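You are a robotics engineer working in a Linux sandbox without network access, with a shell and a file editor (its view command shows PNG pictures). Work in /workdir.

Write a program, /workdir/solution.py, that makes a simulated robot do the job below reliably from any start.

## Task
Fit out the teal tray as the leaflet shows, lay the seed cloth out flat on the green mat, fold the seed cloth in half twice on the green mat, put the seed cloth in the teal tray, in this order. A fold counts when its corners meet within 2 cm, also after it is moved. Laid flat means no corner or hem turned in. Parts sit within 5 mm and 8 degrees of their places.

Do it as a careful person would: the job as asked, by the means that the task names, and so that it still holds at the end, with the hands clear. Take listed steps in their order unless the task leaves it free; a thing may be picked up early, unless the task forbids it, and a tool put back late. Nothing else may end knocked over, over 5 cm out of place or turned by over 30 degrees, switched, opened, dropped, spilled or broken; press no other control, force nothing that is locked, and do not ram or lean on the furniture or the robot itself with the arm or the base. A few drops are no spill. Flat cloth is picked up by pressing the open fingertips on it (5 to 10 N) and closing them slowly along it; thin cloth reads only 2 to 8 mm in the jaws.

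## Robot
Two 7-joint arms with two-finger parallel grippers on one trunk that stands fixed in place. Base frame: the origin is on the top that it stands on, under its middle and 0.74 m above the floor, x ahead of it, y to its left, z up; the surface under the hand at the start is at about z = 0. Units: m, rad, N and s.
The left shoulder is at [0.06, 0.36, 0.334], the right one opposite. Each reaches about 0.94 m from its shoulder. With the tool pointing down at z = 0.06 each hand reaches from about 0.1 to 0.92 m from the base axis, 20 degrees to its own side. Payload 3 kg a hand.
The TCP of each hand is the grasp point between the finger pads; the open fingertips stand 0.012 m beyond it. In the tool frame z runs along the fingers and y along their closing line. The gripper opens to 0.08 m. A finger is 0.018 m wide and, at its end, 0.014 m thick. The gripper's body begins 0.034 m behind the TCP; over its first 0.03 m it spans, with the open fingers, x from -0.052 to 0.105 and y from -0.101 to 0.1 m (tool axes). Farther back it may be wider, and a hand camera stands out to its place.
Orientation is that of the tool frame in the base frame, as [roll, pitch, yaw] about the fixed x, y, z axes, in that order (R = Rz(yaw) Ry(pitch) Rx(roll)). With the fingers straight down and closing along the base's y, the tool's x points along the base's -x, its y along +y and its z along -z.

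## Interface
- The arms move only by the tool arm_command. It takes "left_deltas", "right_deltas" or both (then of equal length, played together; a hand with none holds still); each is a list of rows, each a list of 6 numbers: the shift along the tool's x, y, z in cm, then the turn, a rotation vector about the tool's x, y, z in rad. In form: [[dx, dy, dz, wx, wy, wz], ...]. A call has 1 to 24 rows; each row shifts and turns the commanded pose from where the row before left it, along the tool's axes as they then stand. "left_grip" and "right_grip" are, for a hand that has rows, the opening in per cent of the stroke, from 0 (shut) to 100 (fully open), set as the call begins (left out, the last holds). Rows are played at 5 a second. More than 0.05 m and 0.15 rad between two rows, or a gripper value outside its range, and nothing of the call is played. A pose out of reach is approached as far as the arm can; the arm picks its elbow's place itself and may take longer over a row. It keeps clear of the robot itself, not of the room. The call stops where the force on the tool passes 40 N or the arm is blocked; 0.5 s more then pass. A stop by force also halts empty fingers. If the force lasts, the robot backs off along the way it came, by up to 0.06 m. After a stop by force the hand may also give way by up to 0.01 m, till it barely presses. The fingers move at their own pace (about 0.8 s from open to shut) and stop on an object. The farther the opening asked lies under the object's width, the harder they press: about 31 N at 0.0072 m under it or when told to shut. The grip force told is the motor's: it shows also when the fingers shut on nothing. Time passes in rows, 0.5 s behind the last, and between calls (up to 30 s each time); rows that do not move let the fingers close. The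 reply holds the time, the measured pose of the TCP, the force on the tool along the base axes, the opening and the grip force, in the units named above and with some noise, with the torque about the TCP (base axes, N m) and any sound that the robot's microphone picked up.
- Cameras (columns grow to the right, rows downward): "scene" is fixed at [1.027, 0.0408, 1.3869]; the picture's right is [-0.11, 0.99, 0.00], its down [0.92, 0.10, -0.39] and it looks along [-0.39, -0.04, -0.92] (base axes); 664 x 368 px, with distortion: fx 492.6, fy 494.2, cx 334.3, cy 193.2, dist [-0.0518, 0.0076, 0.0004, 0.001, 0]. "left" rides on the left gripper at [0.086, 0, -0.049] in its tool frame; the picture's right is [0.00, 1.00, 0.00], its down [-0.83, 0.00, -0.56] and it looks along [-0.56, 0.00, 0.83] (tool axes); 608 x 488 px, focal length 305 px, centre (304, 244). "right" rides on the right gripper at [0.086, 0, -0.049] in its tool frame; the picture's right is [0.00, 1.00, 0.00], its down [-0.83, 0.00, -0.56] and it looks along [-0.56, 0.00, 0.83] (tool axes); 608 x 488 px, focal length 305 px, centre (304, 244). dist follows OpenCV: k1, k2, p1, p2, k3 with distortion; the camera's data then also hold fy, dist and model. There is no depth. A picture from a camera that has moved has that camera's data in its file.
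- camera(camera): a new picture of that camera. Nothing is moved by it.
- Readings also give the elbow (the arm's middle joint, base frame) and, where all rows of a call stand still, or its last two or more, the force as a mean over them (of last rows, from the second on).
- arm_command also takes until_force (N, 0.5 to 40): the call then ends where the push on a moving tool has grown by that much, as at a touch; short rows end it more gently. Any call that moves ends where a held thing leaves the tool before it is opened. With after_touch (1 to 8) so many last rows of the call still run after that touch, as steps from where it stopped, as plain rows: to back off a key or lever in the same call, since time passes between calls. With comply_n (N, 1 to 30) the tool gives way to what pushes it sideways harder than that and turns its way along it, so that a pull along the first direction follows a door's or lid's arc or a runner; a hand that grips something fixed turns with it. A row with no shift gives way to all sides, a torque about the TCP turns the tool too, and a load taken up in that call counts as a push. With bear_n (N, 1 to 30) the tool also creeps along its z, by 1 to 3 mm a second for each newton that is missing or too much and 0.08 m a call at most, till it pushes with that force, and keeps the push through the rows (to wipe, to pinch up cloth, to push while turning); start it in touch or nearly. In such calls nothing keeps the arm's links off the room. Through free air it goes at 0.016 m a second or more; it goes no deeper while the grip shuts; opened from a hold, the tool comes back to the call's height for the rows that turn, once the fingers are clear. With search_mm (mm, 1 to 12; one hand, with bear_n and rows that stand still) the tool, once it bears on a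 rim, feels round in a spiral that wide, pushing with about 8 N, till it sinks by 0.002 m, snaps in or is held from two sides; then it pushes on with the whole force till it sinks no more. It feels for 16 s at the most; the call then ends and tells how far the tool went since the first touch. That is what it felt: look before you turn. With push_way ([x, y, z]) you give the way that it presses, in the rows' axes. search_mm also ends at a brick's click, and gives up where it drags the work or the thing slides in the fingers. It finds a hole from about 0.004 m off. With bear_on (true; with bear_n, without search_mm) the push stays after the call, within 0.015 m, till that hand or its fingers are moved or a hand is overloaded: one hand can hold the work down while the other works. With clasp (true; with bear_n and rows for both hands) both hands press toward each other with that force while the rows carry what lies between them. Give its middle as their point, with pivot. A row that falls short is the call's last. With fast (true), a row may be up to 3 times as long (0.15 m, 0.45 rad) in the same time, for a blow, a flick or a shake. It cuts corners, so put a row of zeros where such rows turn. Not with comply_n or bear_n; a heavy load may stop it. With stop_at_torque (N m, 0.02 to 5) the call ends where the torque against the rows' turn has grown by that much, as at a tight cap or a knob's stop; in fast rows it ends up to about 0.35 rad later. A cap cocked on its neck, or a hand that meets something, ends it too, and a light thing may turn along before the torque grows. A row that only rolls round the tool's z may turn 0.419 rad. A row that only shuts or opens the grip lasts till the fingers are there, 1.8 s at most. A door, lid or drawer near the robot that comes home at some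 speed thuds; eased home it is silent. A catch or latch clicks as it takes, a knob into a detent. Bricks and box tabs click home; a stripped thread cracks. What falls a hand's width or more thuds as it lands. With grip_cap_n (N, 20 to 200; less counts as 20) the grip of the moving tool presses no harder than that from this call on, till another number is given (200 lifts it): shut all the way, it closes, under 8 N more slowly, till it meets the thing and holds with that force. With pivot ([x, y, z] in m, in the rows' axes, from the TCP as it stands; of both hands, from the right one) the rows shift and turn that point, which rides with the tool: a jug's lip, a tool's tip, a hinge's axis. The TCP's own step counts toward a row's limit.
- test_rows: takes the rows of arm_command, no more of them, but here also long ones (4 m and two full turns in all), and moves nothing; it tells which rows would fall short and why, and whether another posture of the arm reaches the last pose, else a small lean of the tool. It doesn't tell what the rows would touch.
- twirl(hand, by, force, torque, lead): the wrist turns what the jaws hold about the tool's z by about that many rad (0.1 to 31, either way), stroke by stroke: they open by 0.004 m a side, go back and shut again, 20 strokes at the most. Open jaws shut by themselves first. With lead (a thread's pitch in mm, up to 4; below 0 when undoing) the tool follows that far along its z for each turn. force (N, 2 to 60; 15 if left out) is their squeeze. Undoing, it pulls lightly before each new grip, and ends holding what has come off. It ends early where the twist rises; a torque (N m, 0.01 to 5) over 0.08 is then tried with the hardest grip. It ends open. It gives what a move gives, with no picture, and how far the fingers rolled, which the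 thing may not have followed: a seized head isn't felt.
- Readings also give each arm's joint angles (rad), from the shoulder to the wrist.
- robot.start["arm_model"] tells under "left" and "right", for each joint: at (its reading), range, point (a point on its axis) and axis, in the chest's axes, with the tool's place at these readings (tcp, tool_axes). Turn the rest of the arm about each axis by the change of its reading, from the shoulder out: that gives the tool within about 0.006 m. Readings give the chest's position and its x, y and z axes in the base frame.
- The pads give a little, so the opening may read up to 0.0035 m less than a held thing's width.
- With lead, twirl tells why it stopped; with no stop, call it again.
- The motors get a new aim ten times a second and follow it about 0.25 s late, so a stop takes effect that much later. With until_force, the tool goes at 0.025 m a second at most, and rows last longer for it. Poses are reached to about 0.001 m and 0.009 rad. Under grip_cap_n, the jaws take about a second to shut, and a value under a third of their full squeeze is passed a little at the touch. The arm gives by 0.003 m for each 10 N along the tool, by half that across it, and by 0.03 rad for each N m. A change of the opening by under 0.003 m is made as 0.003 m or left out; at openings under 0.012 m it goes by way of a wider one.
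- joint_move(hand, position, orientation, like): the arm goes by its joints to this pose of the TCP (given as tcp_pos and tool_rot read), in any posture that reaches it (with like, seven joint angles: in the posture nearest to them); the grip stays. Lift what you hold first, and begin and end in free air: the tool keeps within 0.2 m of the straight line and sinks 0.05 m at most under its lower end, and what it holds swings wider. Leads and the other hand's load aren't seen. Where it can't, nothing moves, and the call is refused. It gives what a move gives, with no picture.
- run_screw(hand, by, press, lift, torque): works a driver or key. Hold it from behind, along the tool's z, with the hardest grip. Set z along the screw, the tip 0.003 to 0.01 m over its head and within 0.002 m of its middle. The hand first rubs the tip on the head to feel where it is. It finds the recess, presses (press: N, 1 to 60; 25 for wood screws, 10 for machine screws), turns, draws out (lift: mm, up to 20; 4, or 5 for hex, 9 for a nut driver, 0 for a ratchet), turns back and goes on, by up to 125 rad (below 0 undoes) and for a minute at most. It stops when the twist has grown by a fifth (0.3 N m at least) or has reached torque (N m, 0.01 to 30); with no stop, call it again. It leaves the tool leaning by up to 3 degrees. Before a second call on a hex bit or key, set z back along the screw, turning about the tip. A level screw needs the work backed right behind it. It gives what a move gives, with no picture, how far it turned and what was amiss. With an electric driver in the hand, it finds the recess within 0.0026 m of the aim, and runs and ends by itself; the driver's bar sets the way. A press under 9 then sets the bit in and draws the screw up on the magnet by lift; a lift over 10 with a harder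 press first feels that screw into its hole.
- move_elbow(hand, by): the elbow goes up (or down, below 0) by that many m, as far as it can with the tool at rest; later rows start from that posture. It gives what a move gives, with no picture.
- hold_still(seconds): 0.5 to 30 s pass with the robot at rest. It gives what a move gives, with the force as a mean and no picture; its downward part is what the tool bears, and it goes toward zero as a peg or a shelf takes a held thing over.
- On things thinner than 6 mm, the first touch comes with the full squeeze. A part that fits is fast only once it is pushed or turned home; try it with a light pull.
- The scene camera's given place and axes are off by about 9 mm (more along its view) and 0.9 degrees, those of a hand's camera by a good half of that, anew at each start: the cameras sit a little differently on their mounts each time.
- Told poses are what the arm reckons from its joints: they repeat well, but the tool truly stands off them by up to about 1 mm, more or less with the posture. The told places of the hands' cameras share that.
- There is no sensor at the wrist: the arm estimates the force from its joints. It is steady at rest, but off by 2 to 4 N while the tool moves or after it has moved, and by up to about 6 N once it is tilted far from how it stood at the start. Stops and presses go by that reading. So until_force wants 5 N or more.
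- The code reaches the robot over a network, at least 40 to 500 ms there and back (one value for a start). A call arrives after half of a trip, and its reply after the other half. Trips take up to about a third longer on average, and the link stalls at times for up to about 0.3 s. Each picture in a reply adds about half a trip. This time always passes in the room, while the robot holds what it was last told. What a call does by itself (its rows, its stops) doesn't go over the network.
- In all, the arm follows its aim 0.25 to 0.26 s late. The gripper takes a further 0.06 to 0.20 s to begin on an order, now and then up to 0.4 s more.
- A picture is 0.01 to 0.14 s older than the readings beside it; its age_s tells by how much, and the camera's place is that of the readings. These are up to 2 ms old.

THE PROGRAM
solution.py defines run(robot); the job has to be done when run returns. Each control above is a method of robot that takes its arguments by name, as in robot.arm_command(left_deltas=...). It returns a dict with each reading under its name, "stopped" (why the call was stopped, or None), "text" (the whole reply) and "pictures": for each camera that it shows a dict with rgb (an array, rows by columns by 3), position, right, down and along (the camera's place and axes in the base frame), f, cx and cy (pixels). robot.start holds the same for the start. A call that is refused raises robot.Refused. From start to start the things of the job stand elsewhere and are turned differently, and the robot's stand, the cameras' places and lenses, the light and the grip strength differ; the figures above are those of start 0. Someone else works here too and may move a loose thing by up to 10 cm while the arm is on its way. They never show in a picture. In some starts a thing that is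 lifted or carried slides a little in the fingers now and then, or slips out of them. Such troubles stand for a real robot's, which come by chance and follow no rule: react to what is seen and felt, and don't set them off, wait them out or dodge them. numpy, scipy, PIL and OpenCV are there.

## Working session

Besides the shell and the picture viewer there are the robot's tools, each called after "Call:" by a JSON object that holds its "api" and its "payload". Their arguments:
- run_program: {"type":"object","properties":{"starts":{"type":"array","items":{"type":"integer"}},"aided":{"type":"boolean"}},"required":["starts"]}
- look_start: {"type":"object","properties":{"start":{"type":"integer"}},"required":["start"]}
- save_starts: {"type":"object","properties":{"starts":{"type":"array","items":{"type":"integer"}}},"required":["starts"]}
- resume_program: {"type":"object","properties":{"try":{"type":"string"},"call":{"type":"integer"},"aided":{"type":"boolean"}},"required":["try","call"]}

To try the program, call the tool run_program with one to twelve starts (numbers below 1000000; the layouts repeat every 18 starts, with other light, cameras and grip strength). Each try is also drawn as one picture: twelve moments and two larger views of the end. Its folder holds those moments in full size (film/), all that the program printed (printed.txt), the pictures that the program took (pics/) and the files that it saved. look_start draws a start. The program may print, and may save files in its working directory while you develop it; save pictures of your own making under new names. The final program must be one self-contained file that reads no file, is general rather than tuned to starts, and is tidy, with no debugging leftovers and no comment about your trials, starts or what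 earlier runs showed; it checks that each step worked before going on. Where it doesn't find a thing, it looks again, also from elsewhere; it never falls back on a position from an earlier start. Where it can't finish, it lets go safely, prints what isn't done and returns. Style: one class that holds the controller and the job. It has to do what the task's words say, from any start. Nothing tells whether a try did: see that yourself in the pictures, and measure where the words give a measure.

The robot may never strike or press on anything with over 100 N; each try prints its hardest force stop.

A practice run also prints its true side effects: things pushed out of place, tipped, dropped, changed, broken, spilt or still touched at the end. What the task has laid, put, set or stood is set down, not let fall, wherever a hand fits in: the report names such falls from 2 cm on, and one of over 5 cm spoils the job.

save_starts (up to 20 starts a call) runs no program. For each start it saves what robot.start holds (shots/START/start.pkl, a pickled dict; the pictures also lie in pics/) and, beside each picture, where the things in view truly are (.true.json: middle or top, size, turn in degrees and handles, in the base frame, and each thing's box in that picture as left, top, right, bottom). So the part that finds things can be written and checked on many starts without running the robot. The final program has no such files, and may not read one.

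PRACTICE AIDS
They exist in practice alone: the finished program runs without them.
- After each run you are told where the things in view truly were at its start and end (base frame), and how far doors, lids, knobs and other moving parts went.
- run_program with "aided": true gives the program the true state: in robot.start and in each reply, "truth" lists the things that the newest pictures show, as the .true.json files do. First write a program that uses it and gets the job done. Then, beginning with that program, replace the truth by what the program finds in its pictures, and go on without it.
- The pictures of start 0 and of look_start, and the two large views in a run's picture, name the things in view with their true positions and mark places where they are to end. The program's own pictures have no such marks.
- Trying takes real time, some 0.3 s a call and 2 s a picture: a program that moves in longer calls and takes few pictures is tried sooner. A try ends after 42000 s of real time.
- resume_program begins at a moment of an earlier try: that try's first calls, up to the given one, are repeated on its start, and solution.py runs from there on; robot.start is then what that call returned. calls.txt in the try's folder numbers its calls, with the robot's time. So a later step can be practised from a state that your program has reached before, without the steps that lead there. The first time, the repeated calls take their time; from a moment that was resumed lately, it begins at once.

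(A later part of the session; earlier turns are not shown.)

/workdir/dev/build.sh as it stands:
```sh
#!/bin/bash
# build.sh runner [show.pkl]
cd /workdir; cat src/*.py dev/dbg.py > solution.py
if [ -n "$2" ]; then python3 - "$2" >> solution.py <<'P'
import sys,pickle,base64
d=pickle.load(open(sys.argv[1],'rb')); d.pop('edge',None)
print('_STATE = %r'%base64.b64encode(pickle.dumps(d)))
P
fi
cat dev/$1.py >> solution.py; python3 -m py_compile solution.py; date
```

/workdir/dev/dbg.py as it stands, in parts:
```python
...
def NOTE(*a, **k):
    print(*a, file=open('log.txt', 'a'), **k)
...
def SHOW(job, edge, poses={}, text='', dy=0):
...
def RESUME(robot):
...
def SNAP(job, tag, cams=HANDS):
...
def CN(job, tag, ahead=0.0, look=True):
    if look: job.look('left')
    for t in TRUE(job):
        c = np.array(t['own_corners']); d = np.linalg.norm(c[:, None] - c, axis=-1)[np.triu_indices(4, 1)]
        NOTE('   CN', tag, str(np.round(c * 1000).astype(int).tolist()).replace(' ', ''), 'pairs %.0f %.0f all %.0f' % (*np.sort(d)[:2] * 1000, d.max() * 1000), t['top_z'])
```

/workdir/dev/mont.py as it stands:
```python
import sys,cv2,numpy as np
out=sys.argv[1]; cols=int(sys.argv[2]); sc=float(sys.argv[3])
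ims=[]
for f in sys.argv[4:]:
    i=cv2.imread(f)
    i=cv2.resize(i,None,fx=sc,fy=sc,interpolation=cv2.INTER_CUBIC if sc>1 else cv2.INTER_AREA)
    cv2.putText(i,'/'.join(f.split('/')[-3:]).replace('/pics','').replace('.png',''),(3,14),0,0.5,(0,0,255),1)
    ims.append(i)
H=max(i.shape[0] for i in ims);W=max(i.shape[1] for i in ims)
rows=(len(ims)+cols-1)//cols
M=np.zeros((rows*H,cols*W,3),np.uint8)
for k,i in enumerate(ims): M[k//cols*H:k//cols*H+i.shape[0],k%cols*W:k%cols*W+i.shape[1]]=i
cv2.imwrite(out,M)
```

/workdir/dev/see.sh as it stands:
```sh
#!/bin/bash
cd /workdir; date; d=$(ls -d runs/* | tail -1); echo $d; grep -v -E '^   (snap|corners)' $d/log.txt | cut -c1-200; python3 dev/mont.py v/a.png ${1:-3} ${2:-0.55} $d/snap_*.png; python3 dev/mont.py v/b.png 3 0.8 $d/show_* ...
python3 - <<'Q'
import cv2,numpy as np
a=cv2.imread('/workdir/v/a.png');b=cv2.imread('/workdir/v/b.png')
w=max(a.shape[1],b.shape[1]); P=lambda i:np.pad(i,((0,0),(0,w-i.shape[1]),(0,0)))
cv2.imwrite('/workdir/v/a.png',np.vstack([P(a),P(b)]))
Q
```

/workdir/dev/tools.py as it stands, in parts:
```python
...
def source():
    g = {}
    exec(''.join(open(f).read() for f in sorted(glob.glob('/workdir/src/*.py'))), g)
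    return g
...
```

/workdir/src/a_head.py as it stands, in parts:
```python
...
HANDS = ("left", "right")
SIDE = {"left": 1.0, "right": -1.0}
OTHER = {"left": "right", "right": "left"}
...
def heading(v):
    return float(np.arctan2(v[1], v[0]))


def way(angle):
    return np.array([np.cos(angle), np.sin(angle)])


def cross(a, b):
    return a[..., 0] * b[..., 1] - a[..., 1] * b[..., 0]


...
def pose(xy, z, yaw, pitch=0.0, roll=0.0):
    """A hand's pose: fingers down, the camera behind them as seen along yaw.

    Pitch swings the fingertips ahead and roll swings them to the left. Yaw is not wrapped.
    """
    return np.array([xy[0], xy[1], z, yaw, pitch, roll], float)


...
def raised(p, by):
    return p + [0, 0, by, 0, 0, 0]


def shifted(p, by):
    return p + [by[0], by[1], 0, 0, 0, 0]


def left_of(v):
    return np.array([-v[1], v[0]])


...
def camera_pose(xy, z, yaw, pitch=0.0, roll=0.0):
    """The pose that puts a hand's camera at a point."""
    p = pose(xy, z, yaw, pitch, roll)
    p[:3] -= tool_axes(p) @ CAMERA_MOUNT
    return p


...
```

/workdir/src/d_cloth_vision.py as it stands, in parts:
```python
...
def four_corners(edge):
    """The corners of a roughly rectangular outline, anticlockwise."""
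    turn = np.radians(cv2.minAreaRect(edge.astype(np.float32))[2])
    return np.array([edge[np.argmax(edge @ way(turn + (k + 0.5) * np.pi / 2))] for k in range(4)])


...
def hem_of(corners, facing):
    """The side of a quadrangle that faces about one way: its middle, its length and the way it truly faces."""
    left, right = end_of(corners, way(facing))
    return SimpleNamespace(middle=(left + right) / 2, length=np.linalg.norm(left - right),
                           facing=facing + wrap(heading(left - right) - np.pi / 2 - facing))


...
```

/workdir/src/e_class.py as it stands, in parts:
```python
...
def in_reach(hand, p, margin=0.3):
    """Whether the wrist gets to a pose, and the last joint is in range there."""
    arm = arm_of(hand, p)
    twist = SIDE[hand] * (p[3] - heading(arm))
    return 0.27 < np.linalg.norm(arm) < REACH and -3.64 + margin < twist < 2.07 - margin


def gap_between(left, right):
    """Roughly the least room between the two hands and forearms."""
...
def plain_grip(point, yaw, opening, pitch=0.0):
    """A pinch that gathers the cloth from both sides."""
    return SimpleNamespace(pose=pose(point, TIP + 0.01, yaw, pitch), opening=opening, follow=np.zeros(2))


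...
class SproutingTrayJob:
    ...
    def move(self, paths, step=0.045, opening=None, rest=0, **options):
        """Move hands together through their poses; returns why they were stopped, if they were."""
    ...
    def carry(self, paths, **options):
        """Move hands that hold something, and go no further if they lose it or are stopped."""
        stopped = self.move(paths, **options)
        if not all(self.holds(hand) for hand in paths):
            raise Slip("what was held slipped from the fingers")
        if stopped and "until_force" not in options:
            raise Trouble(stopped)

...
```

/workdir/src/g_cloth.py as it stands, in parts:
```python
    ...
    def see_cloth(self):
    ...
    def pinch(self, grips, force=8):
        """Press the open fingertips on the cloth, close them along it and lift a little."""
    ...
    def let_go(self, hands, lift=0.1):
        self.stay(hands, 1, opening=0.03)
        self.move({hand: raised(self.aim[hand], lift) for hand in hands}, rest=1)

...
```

```bash
cd /workdir && grep -n FLAT runs/044_start*/log.txt && cat > dev/a1.py <<'E'

def run(robot):
    job = RESUME(robot)
    try:
        edge = job.see_cloth(); SHOW(job, edge)
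        c = four_corners(edge)
        ends = {h: hem_of(c, SIDE[h] * np.pi / 2) for h in HANDS}
        line = heading(ends['left'].middle - ends['right'].middle)
        grips = {h: plain_grip(ends[h].middle - SIDE[h] * 0.02 * way(line), line - np.pi / 2 - SIDE[h] * np.pi / 2, 0.044) for h in HANDS}
        ok = job.pinch(grips); CN(job, 'pinched'); SNAP(job, 'pinched')
        if not ok: return
        span = np.linalg.norm((job.aim['left'] - job.aim['right'])[:2])
        L = lambda x, z: {h: pose(job.mat[:2] + [x, SIDE[h] * span / 2], z, -SIDE[h] * np.pi / 2) for h in HANDS}
        job.carry({h: raised(job.aim[h], 0.08) for h in HANDS}, step=0.02)
        job.carry(L(-0.1, 0.175), step=0.02, rest=2); CN(job, 'up'); SNAP(job, 'up')
        job.carry(L(-0.02, 0.11), step=0.015); CN(job, 'half'); SNAP(job, 'half')
        job.carry({h: [L(0.06, 0.035)[h], L(0.09, 0.02)[h]] for h in HANDS}, step=0.015); CN(job, 'laid'); SNAP(job, 'laid')
        job.let_go(HANDS)
        edge = job.see_cloth(); SHOW(job, edge); CN(job, 'FOLDED', 0, False)
        c = four_corners(edge)
        sp = hem_of(c, 0.0); op = hem_of(c, np.pi)
        job.pinch({'left': plain_grip((sp.middle + op.middle) / 2, sp.facing, 0.05)}, 12); CN(job, 'pinched2'); SNAP(job, 'pinched2', ['left', 'right'])
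        job.move({'left': raised(job.aim['left'], 0.14)}, step=0.02, rest=2); CN(job, 'up2'); SNAP(job, 'up2', ['left', 'right'])
    except Trouble as e:
        NOTE('TROUBLE', e)
E
dev/build.sh a1 runs/044_start3/show_03.pkl
```

```text
runs/044_start0/log.txt:69:show 8 FLAT area 0.99 open 0.98
runs/044_start11/log.txt:40:show 5 FLAT area 1.00 open 0.99
runs/044_start13/log.txt:61:show 8 FLAT area 0.99 open 0.99
runs/044_start3/log.txt:20:show 3 FLAT area 0.99 open 0.99
runs/044_start5/log.txt:31:show 4 FLAT area 1.01 open 0.99
runs/044_start7/log.txt:30:show 4 FLAT area 0.99 open 0.98
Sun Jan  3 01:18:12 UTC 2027
```

Call:
{"api": "resume_program", "payload": {"try": "044_start3", "call": 47, "aided": true}}

```text
start 3: the program ran to its end; ended at 120 s after 42 calls; force stops 0; side effects: seed cloth is still touched; picture: runs/046_start3/film.png
truly, at the start (base frame, m): teal tray middle [0.552, 0.326, 0.016], turned 78.0 degrees; bamboo lath middle [0.406, -0.376, 0.018], turned 65.0 degrees; bamboo lath middle [0.549, -0.34, 0.022], turned 79.0 degrees; bamboo lath middle [0.559, -0.287, 0.022], turned 79.0 degrees; bamboo lath middle [0.586, -0.208, 0.015], turned -88.0 degrees; white seed label middle [0.393, -0.252, 0.049], turned 79.0 degrees; seed cloth middle [0.453, -0.013, 0.026], its own corners [[0.55, 0.013, 0.021], [0.487, 0.009, 0.001], [0.355, -0.012, 0.001], [0.481, -0.047, 0.016]], 15% lying open; green mat top [0.51, 0.005, 0.0], turned 90.0 degrees; teal tray top [0.559, 0.324, 0.016], turned 78.0 degrees; parts board middle [0.524, -0.308, 0.014], turned 79.0 degrees
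truly, at the end (base frame, m): teal tray middle [0.552, 0.326, 0.016], turned 78.0 degrees; bamboo lath middle [0.406, -0.376, 0.018], turned 65.0 degrees; bamboo lath middle [0.549, -0.34, 0.022], turned 79.0 degrees; bamboo lath middle [0.559, -0.287, 0.022], turned 79.0 degrees; bamboo lath middle [0.586, -0.208, 0.015], turned -88.0 degrees; white seed label middle [0.393, -0.252, 0.049], turned 79.0 degrees; seed cloth middle [0.549, 0.007, 0.084], its own corners [[0.528, 0.055, 0.001], [0.523, 0.051, 0.006], [0.484, -0.024, 0.001], [0.508, -0.025, 0.001]], 12% lying open; green mat top [0.51, 0.005, 0.0], turned 90.0 degrees; teal tray top [0.559, 0.324, 0.016], turned 78.0 degrees; parts board middle [0.524, -0.308, 0.014], turned 79.0 degrees; leaflet middle [0.197, 0.028, 0.133], turned 91.0 degrees
```

```bash
cd /workdir && dev/see.sh 2 0.85
```

```text
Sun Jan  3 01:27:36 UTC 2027
runs/046_start3
   shape [306. 310. 309. 309.] blunt 109 dent 1 bulge 5
show 1  area 1.00 open 0.99
  79.5 pressed   l [519 137  14] F[-1  1  5] w43.9 g0 | r [ 526 -132   14] F[-1 -2  5] w43.9 g0 |  rt174
  85.5 pinch     l [520 136  14] F[1 1 8] w2.3 g28 | r [ 527 -132   14] F[-1  0  8] w3.9 g3 |  rt191
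  87.0 lifted    l [518 137  23] F[ 1  1 -3] w2.3 g28 | r [ 525 -132   24] F[ 0 -1 -1] w2.3 g28 |  rt196
   CN pinched [[657,166,1],[384,152,3],[387,-160,1],[662,-151,1]] pairs 273 275 all 423 0.026
   CN up [[407,167,21],[399,159,23],[390,-148,22],[407,-148,24]] pairs 11 17 all 315 0.177
   CN half [[437,167,1],[429,158,4],[431,-153,7],[438,-149,4]] pairs 9 12 all 320 0.113
   CN laid [[465,168,3],[462,161,5],[459,-152,10],[465,-148,6]] pairs 8 8 all 320 0.023
   shape [149. 316. 157. 311.] blunt 117 dent 2 bulge 8
show 2  area 0.51 open 0.49
   CN FOLDED [[465,168,3],[462,161,5],[459,-152,9],[465,-148,6]] pairs 8 8 all 320 0.015
 109.0 pressed   l [539   7  14] F[-2  2  9] w50.2 g0 | r [ 460 -374  300] F[-1  0  1] w79.8 g0 |  rt257
 115.0 pinch     l [540   6  14] F[ 0  0 12] w4.7 g7 | r [ 460 -374  300] F[-1  0  1] w79.8 g0 |  rt281
 116.0 lifted    l [538   8  23] F[ 0  0 -1] w3.6 g4 | r [ 461 -374  300] F[-1  0  1] w79.8 g0 |  rt286
   CN pinched2 [[479,150,3],[478,140,5],[459,-129,10],[469,-134,7]] pairs 10 12 all 284 0.051
   CN up2 [[528,55,1],[523,51,6],[484,-24,1],[508,-25,1]] pairs 8 24 all 90 0.181
```

View /workdir/v/a.png

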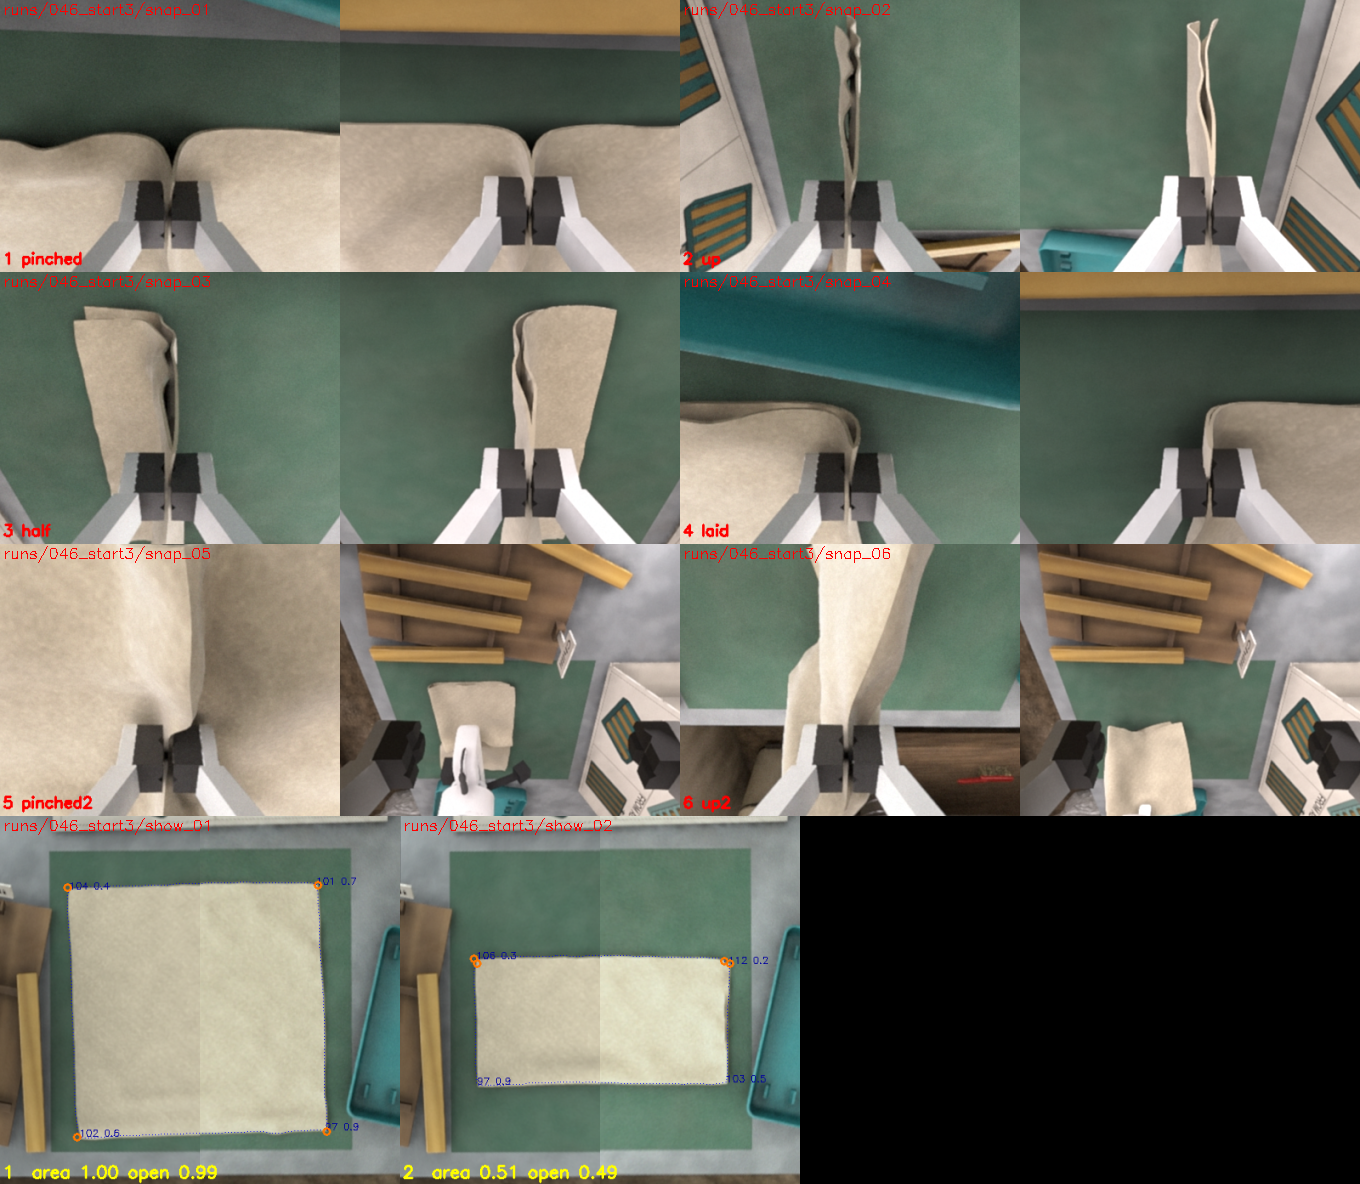

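```bash
cd /workdir && tail -22 runs/046_start3/calls.txt | cut -c1-90; cat > dev/a1.py <<'E'

def run(robot):
    job = RESUME(robot)
    try:
        edge = job.see_cloth()
        c = four_corners(edge)
        sp = hem_of(c, 0.0); out = way(sp.facing)
        near = edge[np.abs(cross(out, edge - sp.middle)) < 0.015] - sp.middle
        p = sp.middle + ((near @ out).max() - 0.012) * out
        h = 'left'
        job.pinch({h: plain_grip(p, sp.facing - np.pi, 0.044)}, 10); CN(job, 'pinched2'); SNAP(job, 'pinched2', ['left', 'right'])
        L = lambda y, z, roll=0.0: {h: pose(p + y * left_of(out), z, sp.facing - np.pi, 0.0, roll)}
        job.carry(L(0, 0.09), step=0.015, rest=2); CN(job, 'mid'); SNAP(job, 'mid', ['left', 'right'])
        job.carry(L(0, 0.175), step=0.015, rest=2); CN(job, 'up2'); SNAP(job, 'up2', ['left', 'right'])
        job.carry(L(0.07, 0.115), step=0.015); CN(job, 'half'); SNAP(job, 'half')
        job.carry({h: [L(0.125, 0.05)[h], L(0.145, 0.024)[h]]}, step=0.015); CN(job, 'laid'); SNAP(job, 'laid')
        job.let_go([h])
        edge = job.see_cloth(); SHOW(job, edge); CN(job, 'FOLDED', 0, False)
    except Trouble as e:
        NOTE('TROUBLE', e)
E
dev/build.sh a1 runs/046_start3/show_02.pkl
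```

```text
68 94.2 s camera
69 97.0 s arm_command
70 97.2 s camera
71 97.3 s camera
72 97.5 s camera
73 98.8 s arm_command
74 100.1 s arm_command
75 102.0 s arm_command
76 102.0 s camera
77 102.2 s camera
78 106.2 s arm_command
79 107.2 s arm_command
80 109.0 s arm_command
81 115.0 s arm_command
82 116.0 s arm_command
83 116.1 s camera
84 116.2 s camera
85 116.4 s camera
86 119.1 s arm_command
87 119.2 s camera
88 119.3 s camera
89 119.5 s camera
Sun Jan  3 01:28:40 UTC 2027
```

Call:
{"api": "resume_program", "payload": {"try": "046_start3", "call": 77, "aided": true}}

```text
start 3: the program ran to its end; ended at 132 s after 33 calls; force stops 0; side effects: none; picture: runs/047_start3/film.png
truly, at the start (base frame, m): teal tray middle [0.552, 0.326, 0.016], turned 78.0 degrees; bamboo lath middle [0.406, -0.376, 0.018], turned 65.0 degrees; bamboo lath middle [0.549, -0.34, 0.022], turned 79.0 degrees; bamboo lath middle [0.559, -0.287, 0.022], turned 79.0 degrees; bamboo lath middle [0.586, -0.208, 0.015], turned -88.0 degrees; white seed label middle [0.393, -0.252, 0.049], turned 79.0 degrees; seed cloth middle [0.453, -0.013, 0.026], its own corners [[0.55, 0.013, 0.021], [0.487, 0.009, 0.001], [0.355, -0.012, 0.001], [0.481, -0.047, 0.016]], 15% lying open; green mat top [0.51, 0.005, 0.0], turned 90.0 degrees; teal tray top [0.559, 0.324, 0.016], turned 78.0 degrees; parts board middle [0.524, -0.308, 0.014], turned 79.0 degrees
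truly, at the end (base frame, m): teal tray middle [0.552, 0.326, 0.016], turned 78.0 degrees; bamboo lath middle [0.406, -0.376, 0.018], turned 65.0 degrees; bamboo lath middle [0.549, -0.34, 0.022], turned 79.0 degrees; bamboo lath middle [0.559, -0.287, 0.022], turned 79.0 degrees; bamboo lath middle [0.586, -0.208, 0.015], turned -88.0 degrees; white seed label middle [0.393, -0.252, 0.049], turned 79.0 degrees; seed cloth middle [0.557, 0.085, 0.009], its own corners [[0.511, 0.077, 0.001], [0.503, 0.065, 0.001], [0.537, -0.017, 0.006], [0.533, -0.017, 0.007]], 25% lying open; green mat top [0.51, 0.005, 0.0], turned 90.0 degrees; teal tray top [0.559, 0.324, 0.016], turned 78.0 degrees; parts board middle [0.524, -0.308, 0.014], turned 79.0 degrees; leaflet middle [0.197, 0.028, 0.133], turned 91.0 degrees
```

```bash
cd /workdir && dev/see.sh 2 0.85
```

```text
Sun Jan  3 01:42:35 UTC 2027
runs/047_start3
 111.2 pressed   l [605   8  14] F[-1  3  6] w44.2 g0 | r [ 463 -373  301] F[1 0 0] w79.8 g0 |  rt96
 114.2 pinch     l [606   7  14] F[ 0  2 10] w3.6 g28 | r [ 463 -373  301] F[1 0 0] w79.8 g0 |  rt106
 115.2 lifted    l [604   8  24] F[0 2 0] w3.6 g29 | r [ 463 -373  301] F[0 0 0] w79.8 g0 |  rt110
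   CN pinched2 [[481,163,3],[477,156,5],[474,-148,10],[478,-144,6]] pairs 7 8 all 311 0.027
   CN mid [[494,136,3],[490,129,4],[485,-115,10],[490,-112,6]] pairs 7 8 all 251 0.093
   CN up2 [[523,54,1],[512,41,2],[542,-16,2],[539,-16,2]] pairs 3 17 all 73 0.178
   CN half [[510,76,1],[502,63,5],[548,-21,7],[544,-22,7]] pairs 4 16 all 104 0.118
   CN laid [[511,77,1],[503,65,1],[537,-16,6],[533,-17,7]] pairs 4 14 all 97 0.039
   shape [156. 161. 144. 132.] blunt 125 dent 1 bulge 11
show 1  area 0.24 open 0.25
   CN FOLDED [[511,77,1],[503,65,1],[537,-17,6],[533,-17,7]] pairs 4 14 all 98 0.035
```

View /workdir/v/a.png

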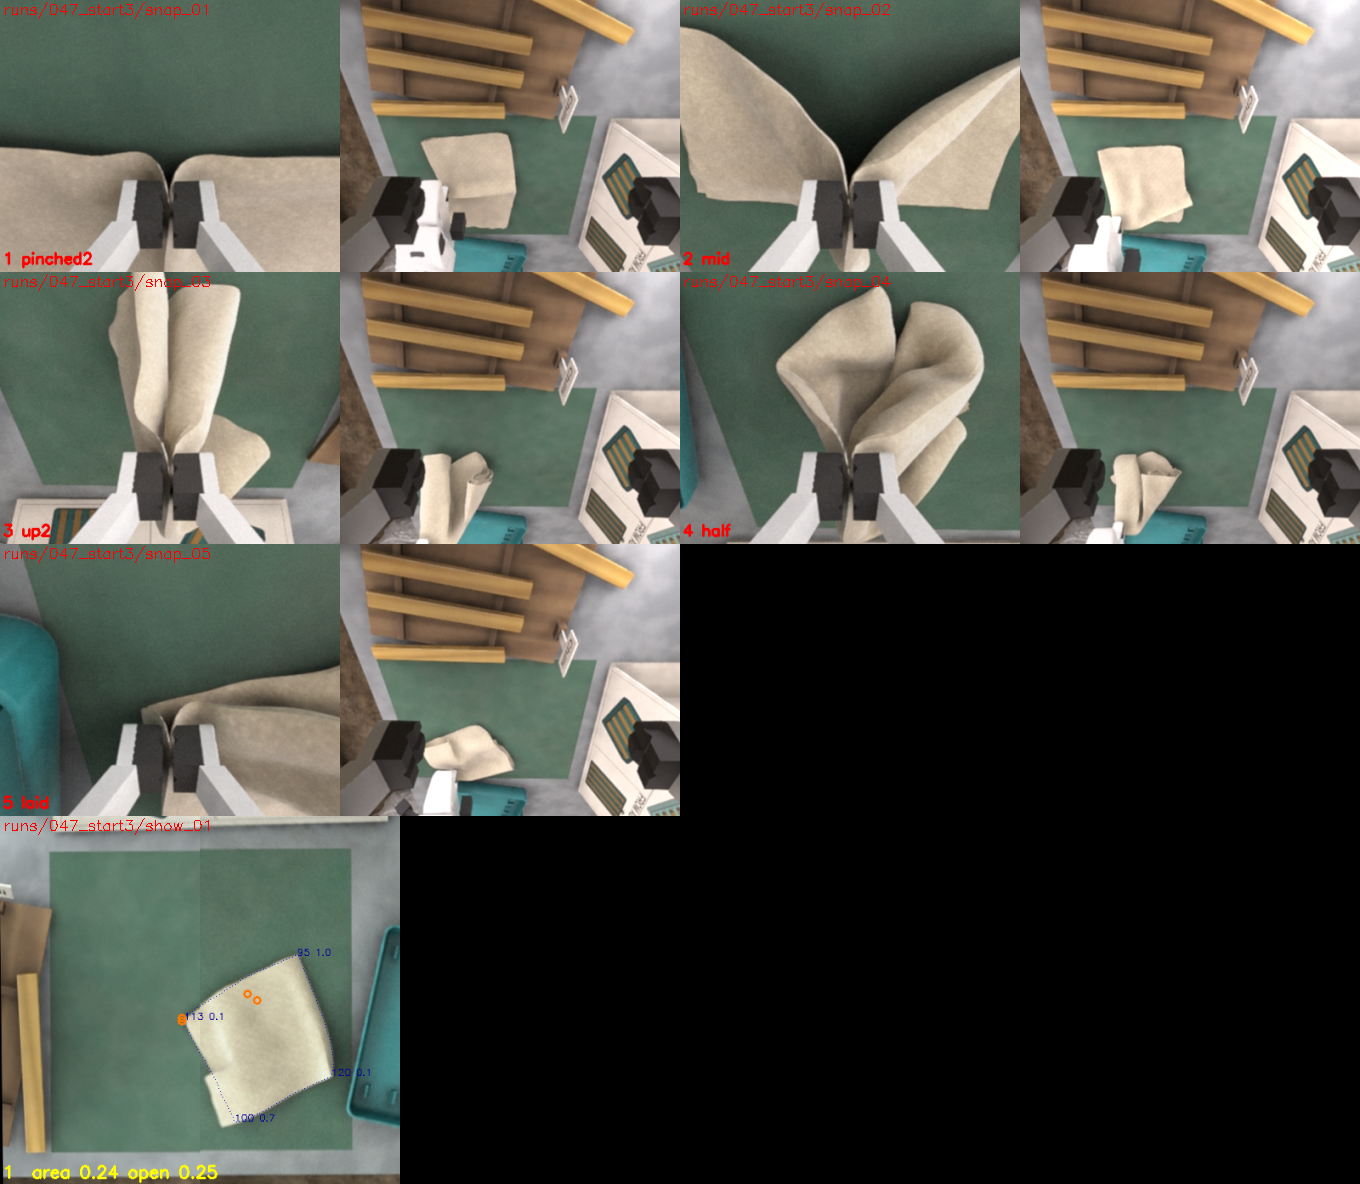

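```bash
cd /workdir && cat > dev/a1.py <<'E'

def run(robot):
    job = RESUME(robot)
    try:
        edge = job.see_cloth()
        c = four_corners(edge)
        sp = hem_of(c, 0.0); out = way(sp.facing); op = hem_of(c, np.pi)
        p = (sp.middle + op.middle) / 2 - 0.005 * out
        h = 'left'
        job.pinch({h: plain_grip(p, sp.facing - np.pi, 0.06)}, 10); CN(job, 'pinched2'); SNAP(job, 'pinched2', ['left', 'right'])
        job.move({'right': camera_pose(p + [0.2, -0.2], 0.2, 2.4, 0.3)})
        L = lambda y, z, roll=0.0: {h: pose(p + y * left_of(out), z, sp.facing - np.pi, 0.0, roll)}
        job.carry(L(0, 0.09), step=0.015, rest=2); CN(job, 'mid'); SNAP(job, 'mid', ['left', 'right'])
        job.carry(L(0, 0.18), step=0.015, rest=2); CN(job, 'up2'); SNAP(job, 'up2', ['left', 'right'])
        job.carry(L(0.08, 0.11), step=0.015); CN(job, 'half'); SNAP(job, 'half')
        job.carry({h: [L(0.125, 0.05)[h], L(0.145, 0.024)[h]]}, step=0.015); CN(job, 'laid'); SNAP(job, 'laid')
        job.let_go([h])
        edge = job.see_cloth(); SHOW(job, edge); CN(job, 'FOLDED', 0, False)
    except Trouble as e:
        NOTE('TROUBLE', e)
E
dev/build.sh a1 runs/046_start3/show_02.pkl
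```

```text
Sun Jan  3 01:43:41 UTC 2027
```

Call:
{"api": "resume_program", "payload": {"try": "046_start3", "call": 77, "aided": true}}

```text
start 3: the program ran to its end; ended at 140 s after 35 calls; force stops 0; side effects: none; picture: runs/048_start3/film.png
truly, at the start (base frame, m): teal tray middle [0.552, 0.326, 0.016], turned 78.0 degrees; bamboo lath middle [0.406, -0.376, 0.018], turned 65.0 degrees; bamboo lath middle [0.549, -0.34, 0.022], turned 79.0 degrees; bamboo lath middle [0.559, -0.287, 0.022], turned 79.0 degrees; bamboo lath middle [0.586, -0.208, 0.015], turned -88.0 degrees; white seed label middle [0.393, -0.252, 0.049], turned 79.0 degrees; seed cloth middle [0.453, -0.013, 0.026], its own corners [[0.55, 0.013, 0.021], [0.487, 0.009, 0.001], [0.355, -0.012, 0.001], [0.481, -0.047, 0.016]], 15% lying open; green mat top [0.51, 0.005, 0.0], turned 90.0 degrees; teal tray top [0.559, 0.324, 0.016], turned 78.0 degrees; parts board middle [0.524, -0.308, 0.014], turned 79.0 degrees
truly, at the end (base frame, m): teal tray middle [0.552, 0.326, 0.016], turned 78.0 degrees; bamboo lath middle [0.406, -0.376, 0.018], turned 65.0 degrees; bamboo lath middle [0.549, -0.34, 0.022], turned 79.0 degrees; bamboo lath middle [0.559, -0.287, 0.022], turned 79.0 degrees; bamboo lath middle [0.586, -0.208, 0.015], turned -88.0 degrees; white seed label middle [0.393, -0.252, 0.049], turned 79.0 degrees; seed cloth middle [0.523, 0.105, 0.011], its own corners [[0.459, 0.061, 0.001], [0.452, 0.074, 0.001], [0.425, 0.043, 0.013], [0.47, 0.033, 0.001]], 25% lying open; green mat top [0.51, 0.005, 0.0], turned 90.0 degrees; teal tray top [0.559, 0.324, 0.016], turned 78.0 degrees; parts board middle [0.524, -0.308, 0.014], turned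 79.0 degrees; leaflet middle [0.197, 0.028, 0.133], turned 91.0 degrees
```

```bash
cd /workdir && dev/see.sh 2 0.85
```

```text
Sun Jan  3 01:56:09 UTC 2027
runs/048_start3
 111.2 pressed   l [535   8  14] F[-2  2  6] w60.1 g0 | r [ 463 -373  301] F[1 1 0] w79.8 g0 |  rt9
 113.8 pinch     l [536   7  16] F[-1  1 11] w9.4 g28 | r [ 463 -373  301] F[1 1 0] w79.8 g0 |  rt18
 114.8 lifted    l [534   8  25] F[ 0  1 -2] w3.4 g11 | r [ 463 -373  301] F[1 0 1] w79.8 g0 |  rt21
   CN pinched2 [[468,149,4],[465,132,6],[448,-118,8],[461,-125,6]] pairs 15 17 all 274 0.038
   CN mid [[469,115,3],[465,93,6],[437,-72,8],[450,-82,6]] pairs 17 23 all 198 0.1
   CN up2 [[469,21,18],[469,40,49],[477,-44,44],[471,-4,20]] pairs 25 36 all 85 0.188
   CN half [[465,57,1],[460,73,1],[431,17,7],[477,28,1]] pairs 17 31 all 63 0.118
   CN laid [[459,61,1],[452,74,1],[426,43,14],[470,33,1]] pairs 15 30 all 47 0.037
   unwind left [-0.09 -0.14  0.57  2.13  0.03  1.15 -1.11] [ 0.37 -0.12  0.12  2.14 -0.03  1.14 -1.07] [-0. -0. -0. -2.  1.  2.]
   shape [148. 171. 145. 144.] blunt 113 dent 10 bulge 10
show 1  area 0.24 open 0.25
   CN FOLDED [[459,61,1],[452,74,1],[425,43,13],[470,33,1]] pairs 15 30 all 48 0.037
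```

View /workdir/v/a.png

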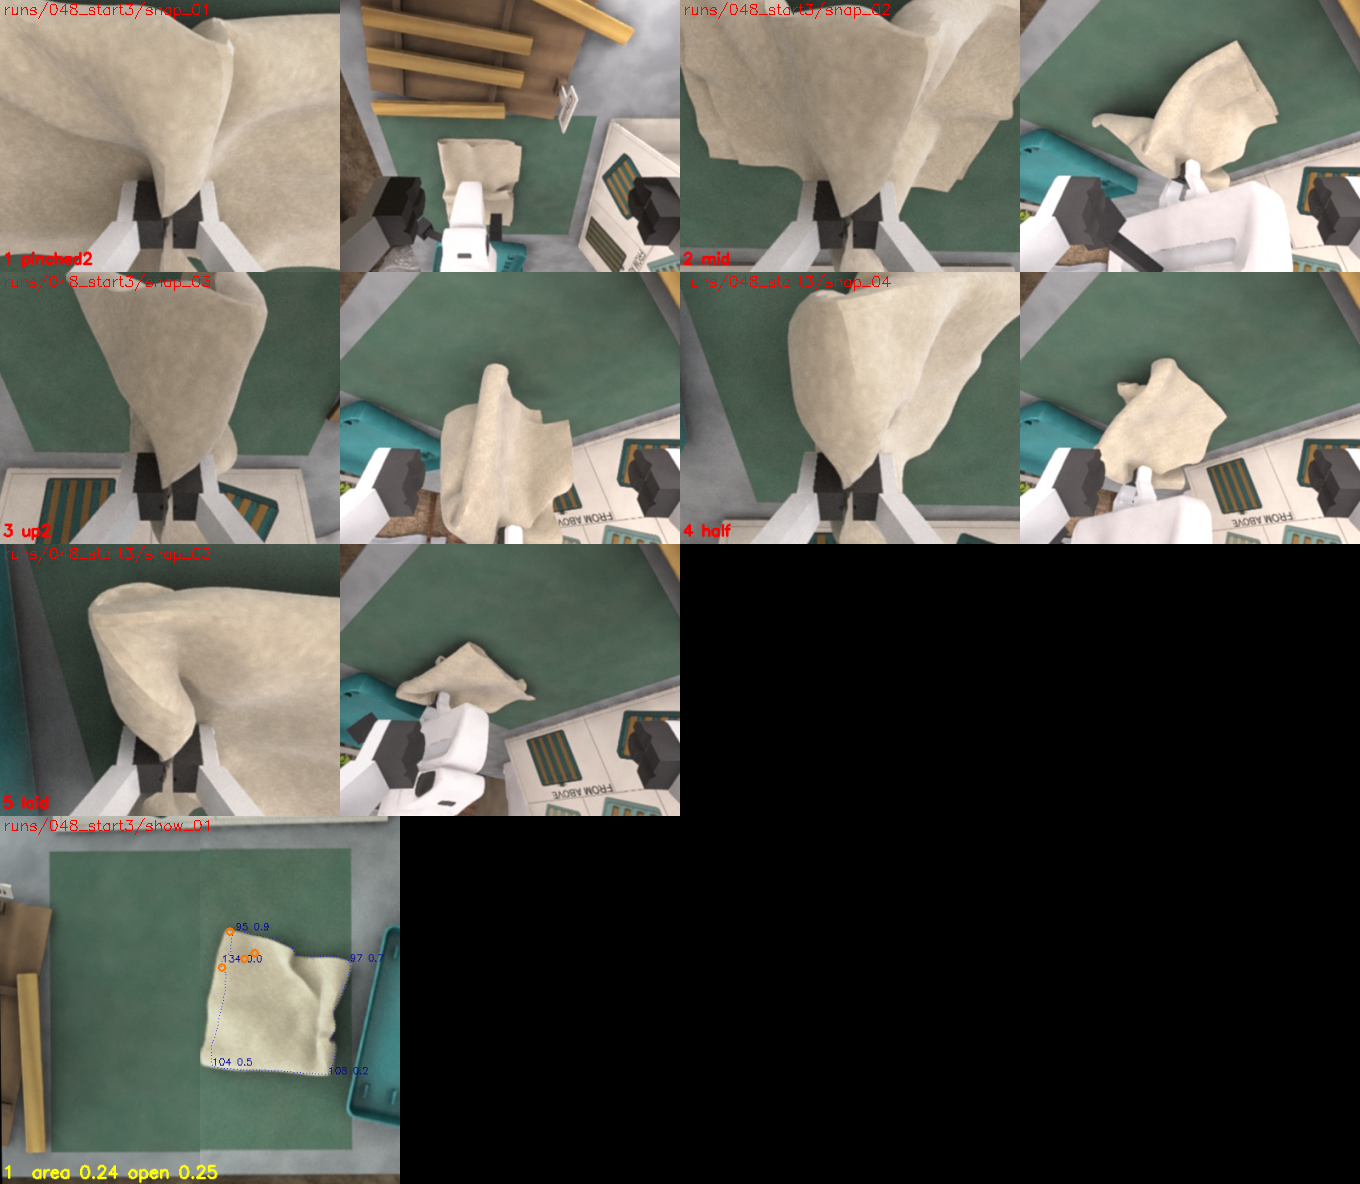

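```bash
cd /workdir && cat > dev/t_gap.py <<'E'
import sys; sys.path.insert(0,'/workdir/dev')
from tools import *
g=source(); globals().update({k:v for k,v in g.items() if not k.startswith('__')})
for yc in (-0.095,0.005,0.055):
  for lean in (0,0.1,0.2,0.3):
    o=[]
    for front in HANDS:
      for y in (yc-0.06,yc,yc+0.08):
        P={front:pose((0.6,y),0.014,-SIDE[front]*np.pi,lean),OTHER[front]:pose((0.475,y),0.014,0,lean)}
        o.append('%4.0f%s'%(1000*gap_between(P['left'],P['right']),' ' if all(in_reach(h,p) for h,p in P.items()) else '!'))
    print(yc,lean,*o)
E
python3 dev/t_gap.py
cat > dev/a1.py <<'E'

def run(robot):
    job = RESUME(robot)
    try:
        edge = job.see_cloth()
        c = four_corners(edge)
        sp = hem_of(c, 0.0); out = way(sp.facing); op = hem_of(c, np.pi)
        near = edge[np.abs(cross(out, edge - sp.middle)) < 0.015] - sp.middle
        P = {'left': sp.middle + ((near @ out).max() - 0.015) * out, 'right': sp.middle + ((near @ out).min() + 0.013) * out}
        Y = {'left': sp.facing - np.pi, 'right': sp.facing}
        grips = {h: plain_grip(P[h], Y[h], 0.044, 0.2) for h in HANDS}
        job.move({h: shifted(raised(grips[h].pose, 0.2), [0, 0.15 * SIDE[h]]) for h in HANDS})
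        ok = job.pinch(grips); CN(job, 'pinched2'); SNAP(job, 'pinched2', ['left', 'right'])
        if not ok: return
        L = lambda y, z: {h: pose(P[h] + y * left_of(out), z, Y[h], 0.2) for h in HANDS}
        job.carry(L(0, 0.09), step=0.015, rest=2); CN(job, 'mid')
        job.carry(L(-0.08, 0.18), step=0.015, rest=2); CN(job, 'up2'); SNAP(job, 'up2', ['left', 'right'])
        job.carry(L(0.0, 0.11), step=0.015); CN(job, 'half'); SNAP(job, 'half')
        job.carry({h: [L(0.065, 0.04)[h], L(0.095, 0.024)[h]] for h in HANDS}, step=0.015); CN(job, 'laid'); SNAP(job, 'laid')
        job.let_go(HANDS)
        job.move({h: shifted(job.aim[h], [0, 0.15 * SIDE[h]]) for h in HANDS})
        edge = job.see_cloth(); SHOW(job, edge); CN(job, 'FOLDED', 0, False)
    except Trouble as e:
        NOTE('TROUBLE', e)
E
dev/build.sh a1 runs/046_start3/show_02.pkl
```

```text
-0.095 0  -29   -34   -43   -66   -57   -46 
-0.095 0.1   11     3    -9   -38   -28   -14 
-0.095 0.2   32!   32    23   -10     1    17 
-0.095 0.3   41!   41    41    13    26    41 
0.005 0  -38   -45   -55   -51   -44   -35 
0.005 0.1   -3   -13   -26   -21   -11     2 
0.005 0.2   31    19     3     9    21    32 
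0.005 0.3   41    41    28    35    41    41 
0.055 0  -44   -51   -63   -45   -38   -31 
0.055 0.1  -11   -21   -35   -13    -3     9 
0.055 0.2   21     9    -7    19    31    32 
0.055 0.3   41    35    17    41    41    41!
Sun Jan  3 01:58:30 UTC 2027
```

```bash
cd /workdir && sed -i 's/0.044, 0.2)/0.044, 0.3)/; s/Y\[h\], 0.2)/Y[h], 0.3)/' dev/a1.py && dev/build.sh a1 runs/046_start3/show_02.pkl
```

```text
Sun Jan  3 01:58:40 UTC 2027
```

Call:
{"api": "resume_program", "payload": {"try": "046_start3", "call": 77, "aided": true}}

```text
start 3: the program ran to its end; ended at 142 s after 34 calls; force stops 0; side effects: none; picture: runs/049_start3/film.png
truly, at the start (base frame, m): teal tray middle [0.552, 0.326, 0.016], turned 78.0 degrees; bamboo lath middle [0.406, -0.376, 0.018], turned 65.0 degrees; bamboo lath middle [0.549, -0.34, 0.022], turned 79.0 degrees; bamboo lath middle [0.559, -0.287, 0.022], turned 79.0 degrees; bamboo lath middle [0.586, -0.208, 0.015], turned -88.0 degrees; white seed label middle [0.393, -0.252, 0.049], turned 79.0 degrees; seed cloth middle [0.453, -0.013, 0.026], its own corners [[0.55, 0.013, 0.021], [0.487, 0.009, 0.001], [0.355, -0.012, 0.001], [0.481, -0.047, 0.016]], 15% lying open; green mat top [0.51, 0.005, 0.0], turned 90.0 degrees; teal tray top [0.559, 0.324, 0.016], turned 78.0 degrees; parts board middle [0.524, -0.308, 0.014], turned 79.0 degrees
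truly, at the end (base frame, m): teal tray middle [0.552, 0.326, 0.016], turned 78.0 degrees; bamboo lath middle [0.406, -0.376, 0.018], turned 65.0 degrees; bamboo lath middle [0.549, -0.34, 0.022], turned 79.0 degrees; bamboo lath middle [0.559, -0.287, 0.022], turned 79.0 degrees; bamboo lath middle [0.586, -0.208, 0.015], turned -88.0 degrees; white seed label middle [0.393, -0.252, 0.049], turned 79.0 degrees; seed cloth middle [0.537, 0.036, 0.007], its own corners [[0.484, -0.058, 0.001], [0.454, -0.003, 0.001], [0.456, -0.043, 0.005], [0.485, -0.059, 0.008]], 27% lying open; green mat top [0.51, 0.005, 0.0], turned 90.0 degrees; teal tray top [0.559, 0.324, 0.016], turned 78.0 degrees; parts board middle [0.524, -0.308, 0.014], turned 79.0 degrees; leaflet middle [0.197, 0.028, 0.133], turned 91.0 degrees
```

```bash
cd /workdir && dev/see.sh 2 0.85
```

```text
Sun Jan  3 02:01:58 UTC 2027
runs/049_start3
 112.6 pressed   l [598   8  16] F[2 2 5] w43.9 g0 | r [470   7  17] F[ 0 -1  4] w43.9 g0 |  rt12
 118.6 pinch     l [598   7  16] F[1 2 8] w4.7 g7 | r [471   7  17] F[ 1 -3  9] w2.6 g28 |  rt32
 119.7 lifted    l [597   8  26] F[ 0  2 -1] w4.7 g7 | r [470   6  28] F[ 0 -2  1] w2.6 g28 |  rt36
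   CN pinched2 [[463,151,3],[461,143,4],[456,-133,9],[461,-130,6]] pairs 7 8 all 284 0.033
   CN mid [[465,117,4],[463,110,6],[455,-99,8],[461,-96,5]] pairs 7 8 all 216 0.094
   CN up2 [[484,-59,7],[462,-47,34],[457,-105,30],[482,-95,12]] pairs 32 36 all 58 0.183
   CN half [[477,-67,1],[456,-9,1],[454,-67,6],[478,-72,4]] pairs 6 24 all 67 0.114
   CN laid [[484,-56,1],[454,-2,1],[457,-40,5],[485,-57,9]] pairs 8 32 all 64 0.035
   unwind right [-0.43 -0.16  0.9   2.11  0.1   1.15 -1.15] [ 0.47 -0.1   0.05  2.12 -0.04  1.15 -1.03] [-1.  0.  0. -2.  1. -4.]
   shape [160. 149. 161. 144.] blunt 110 dent 2 bulge 18
show 1  area 0.27 open 0.27
   CN FOLDED [[484,-58,1],[454,-3,1],[456,-43,5],[485,-59,8]] pairs 7 32 all 64 0.031
```

View /workdir/v/a.png

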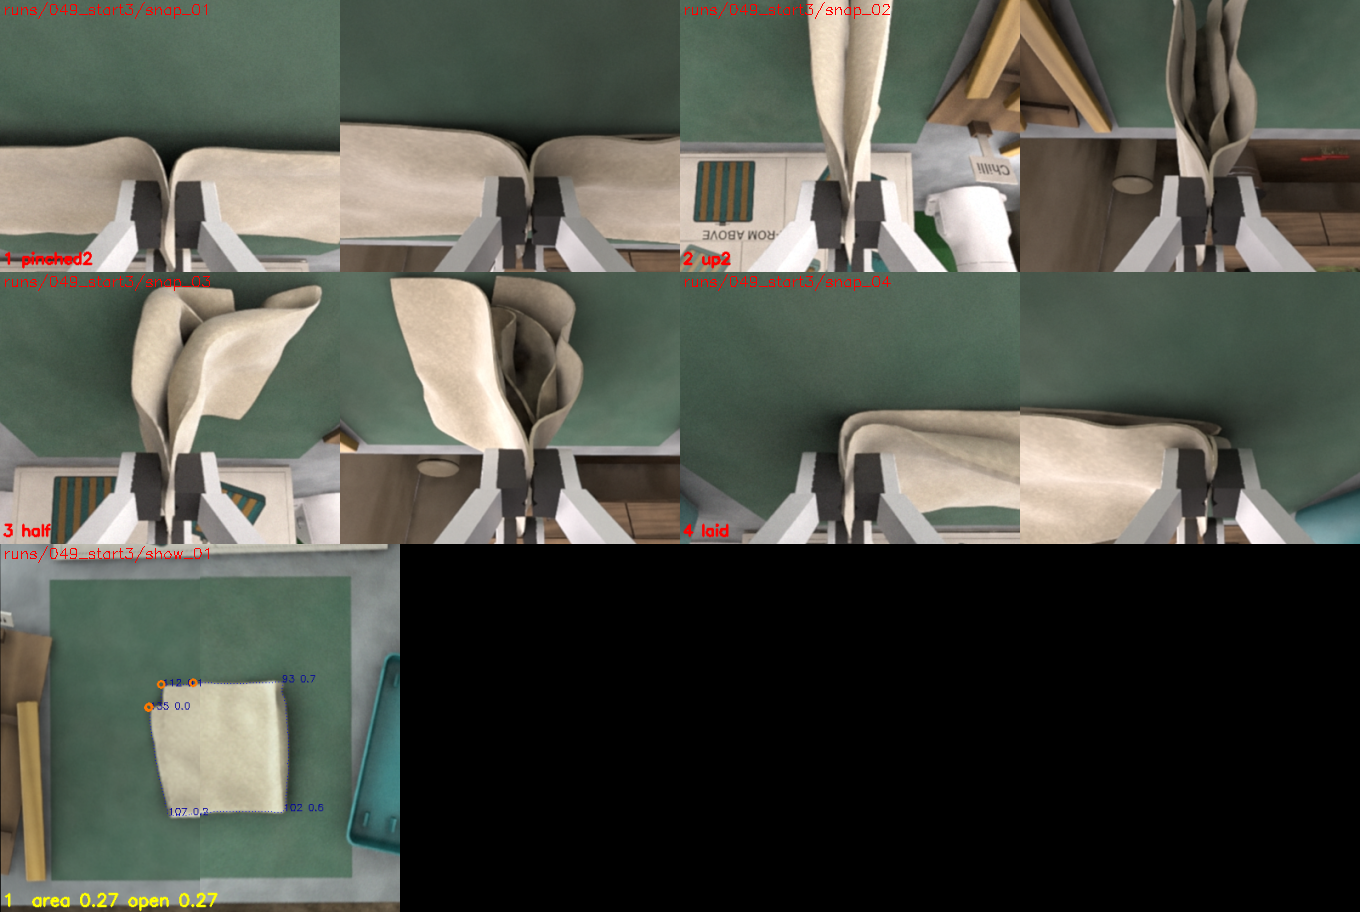

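```bash
cd /workdir && ls runs/049_start3/pics | grep png | tr '\n' ' ' && python3 - <<'E'
import cv2,glob,numpy as np
fs=sorted(glob.glob('runs/049_start3/pics/*right.png'))
print(fs)
ims=[cv2.resize(cv2.imread(f)[220:450,190:420],None,fx=2.8,fy=2.8,interpolation=cv2.INTER_CUBIC) for f in fs[-5:-1]]
cv2.imwrite('v/a.png',np.vstack([np.hstack(ims[:2]),np.hstack(ims[2:])]))
E
```

```text
096_right.png 099_left.png 100_right.png 109_left.png 110_left.png 111_right.png 113_left.png 116_left.png 117_left.png 118_right.png 120_left.png 121_left.png 122_right.png 124_left.png 125_left.png 126_right.png 133_left.png 134_right.png ['runs/049_start3/pics/096_right.png', 'runs/049_start3/pics/100_right.png', 'runs/049_start3/pics/111_right.png', 'runs/049_start3/pics/118_right.png', 'runs/049_start3/pics/122_right.png', 'runs/049_start3/pics/126_right.png', 'runs/049_start3/pics/134_right.png']
```

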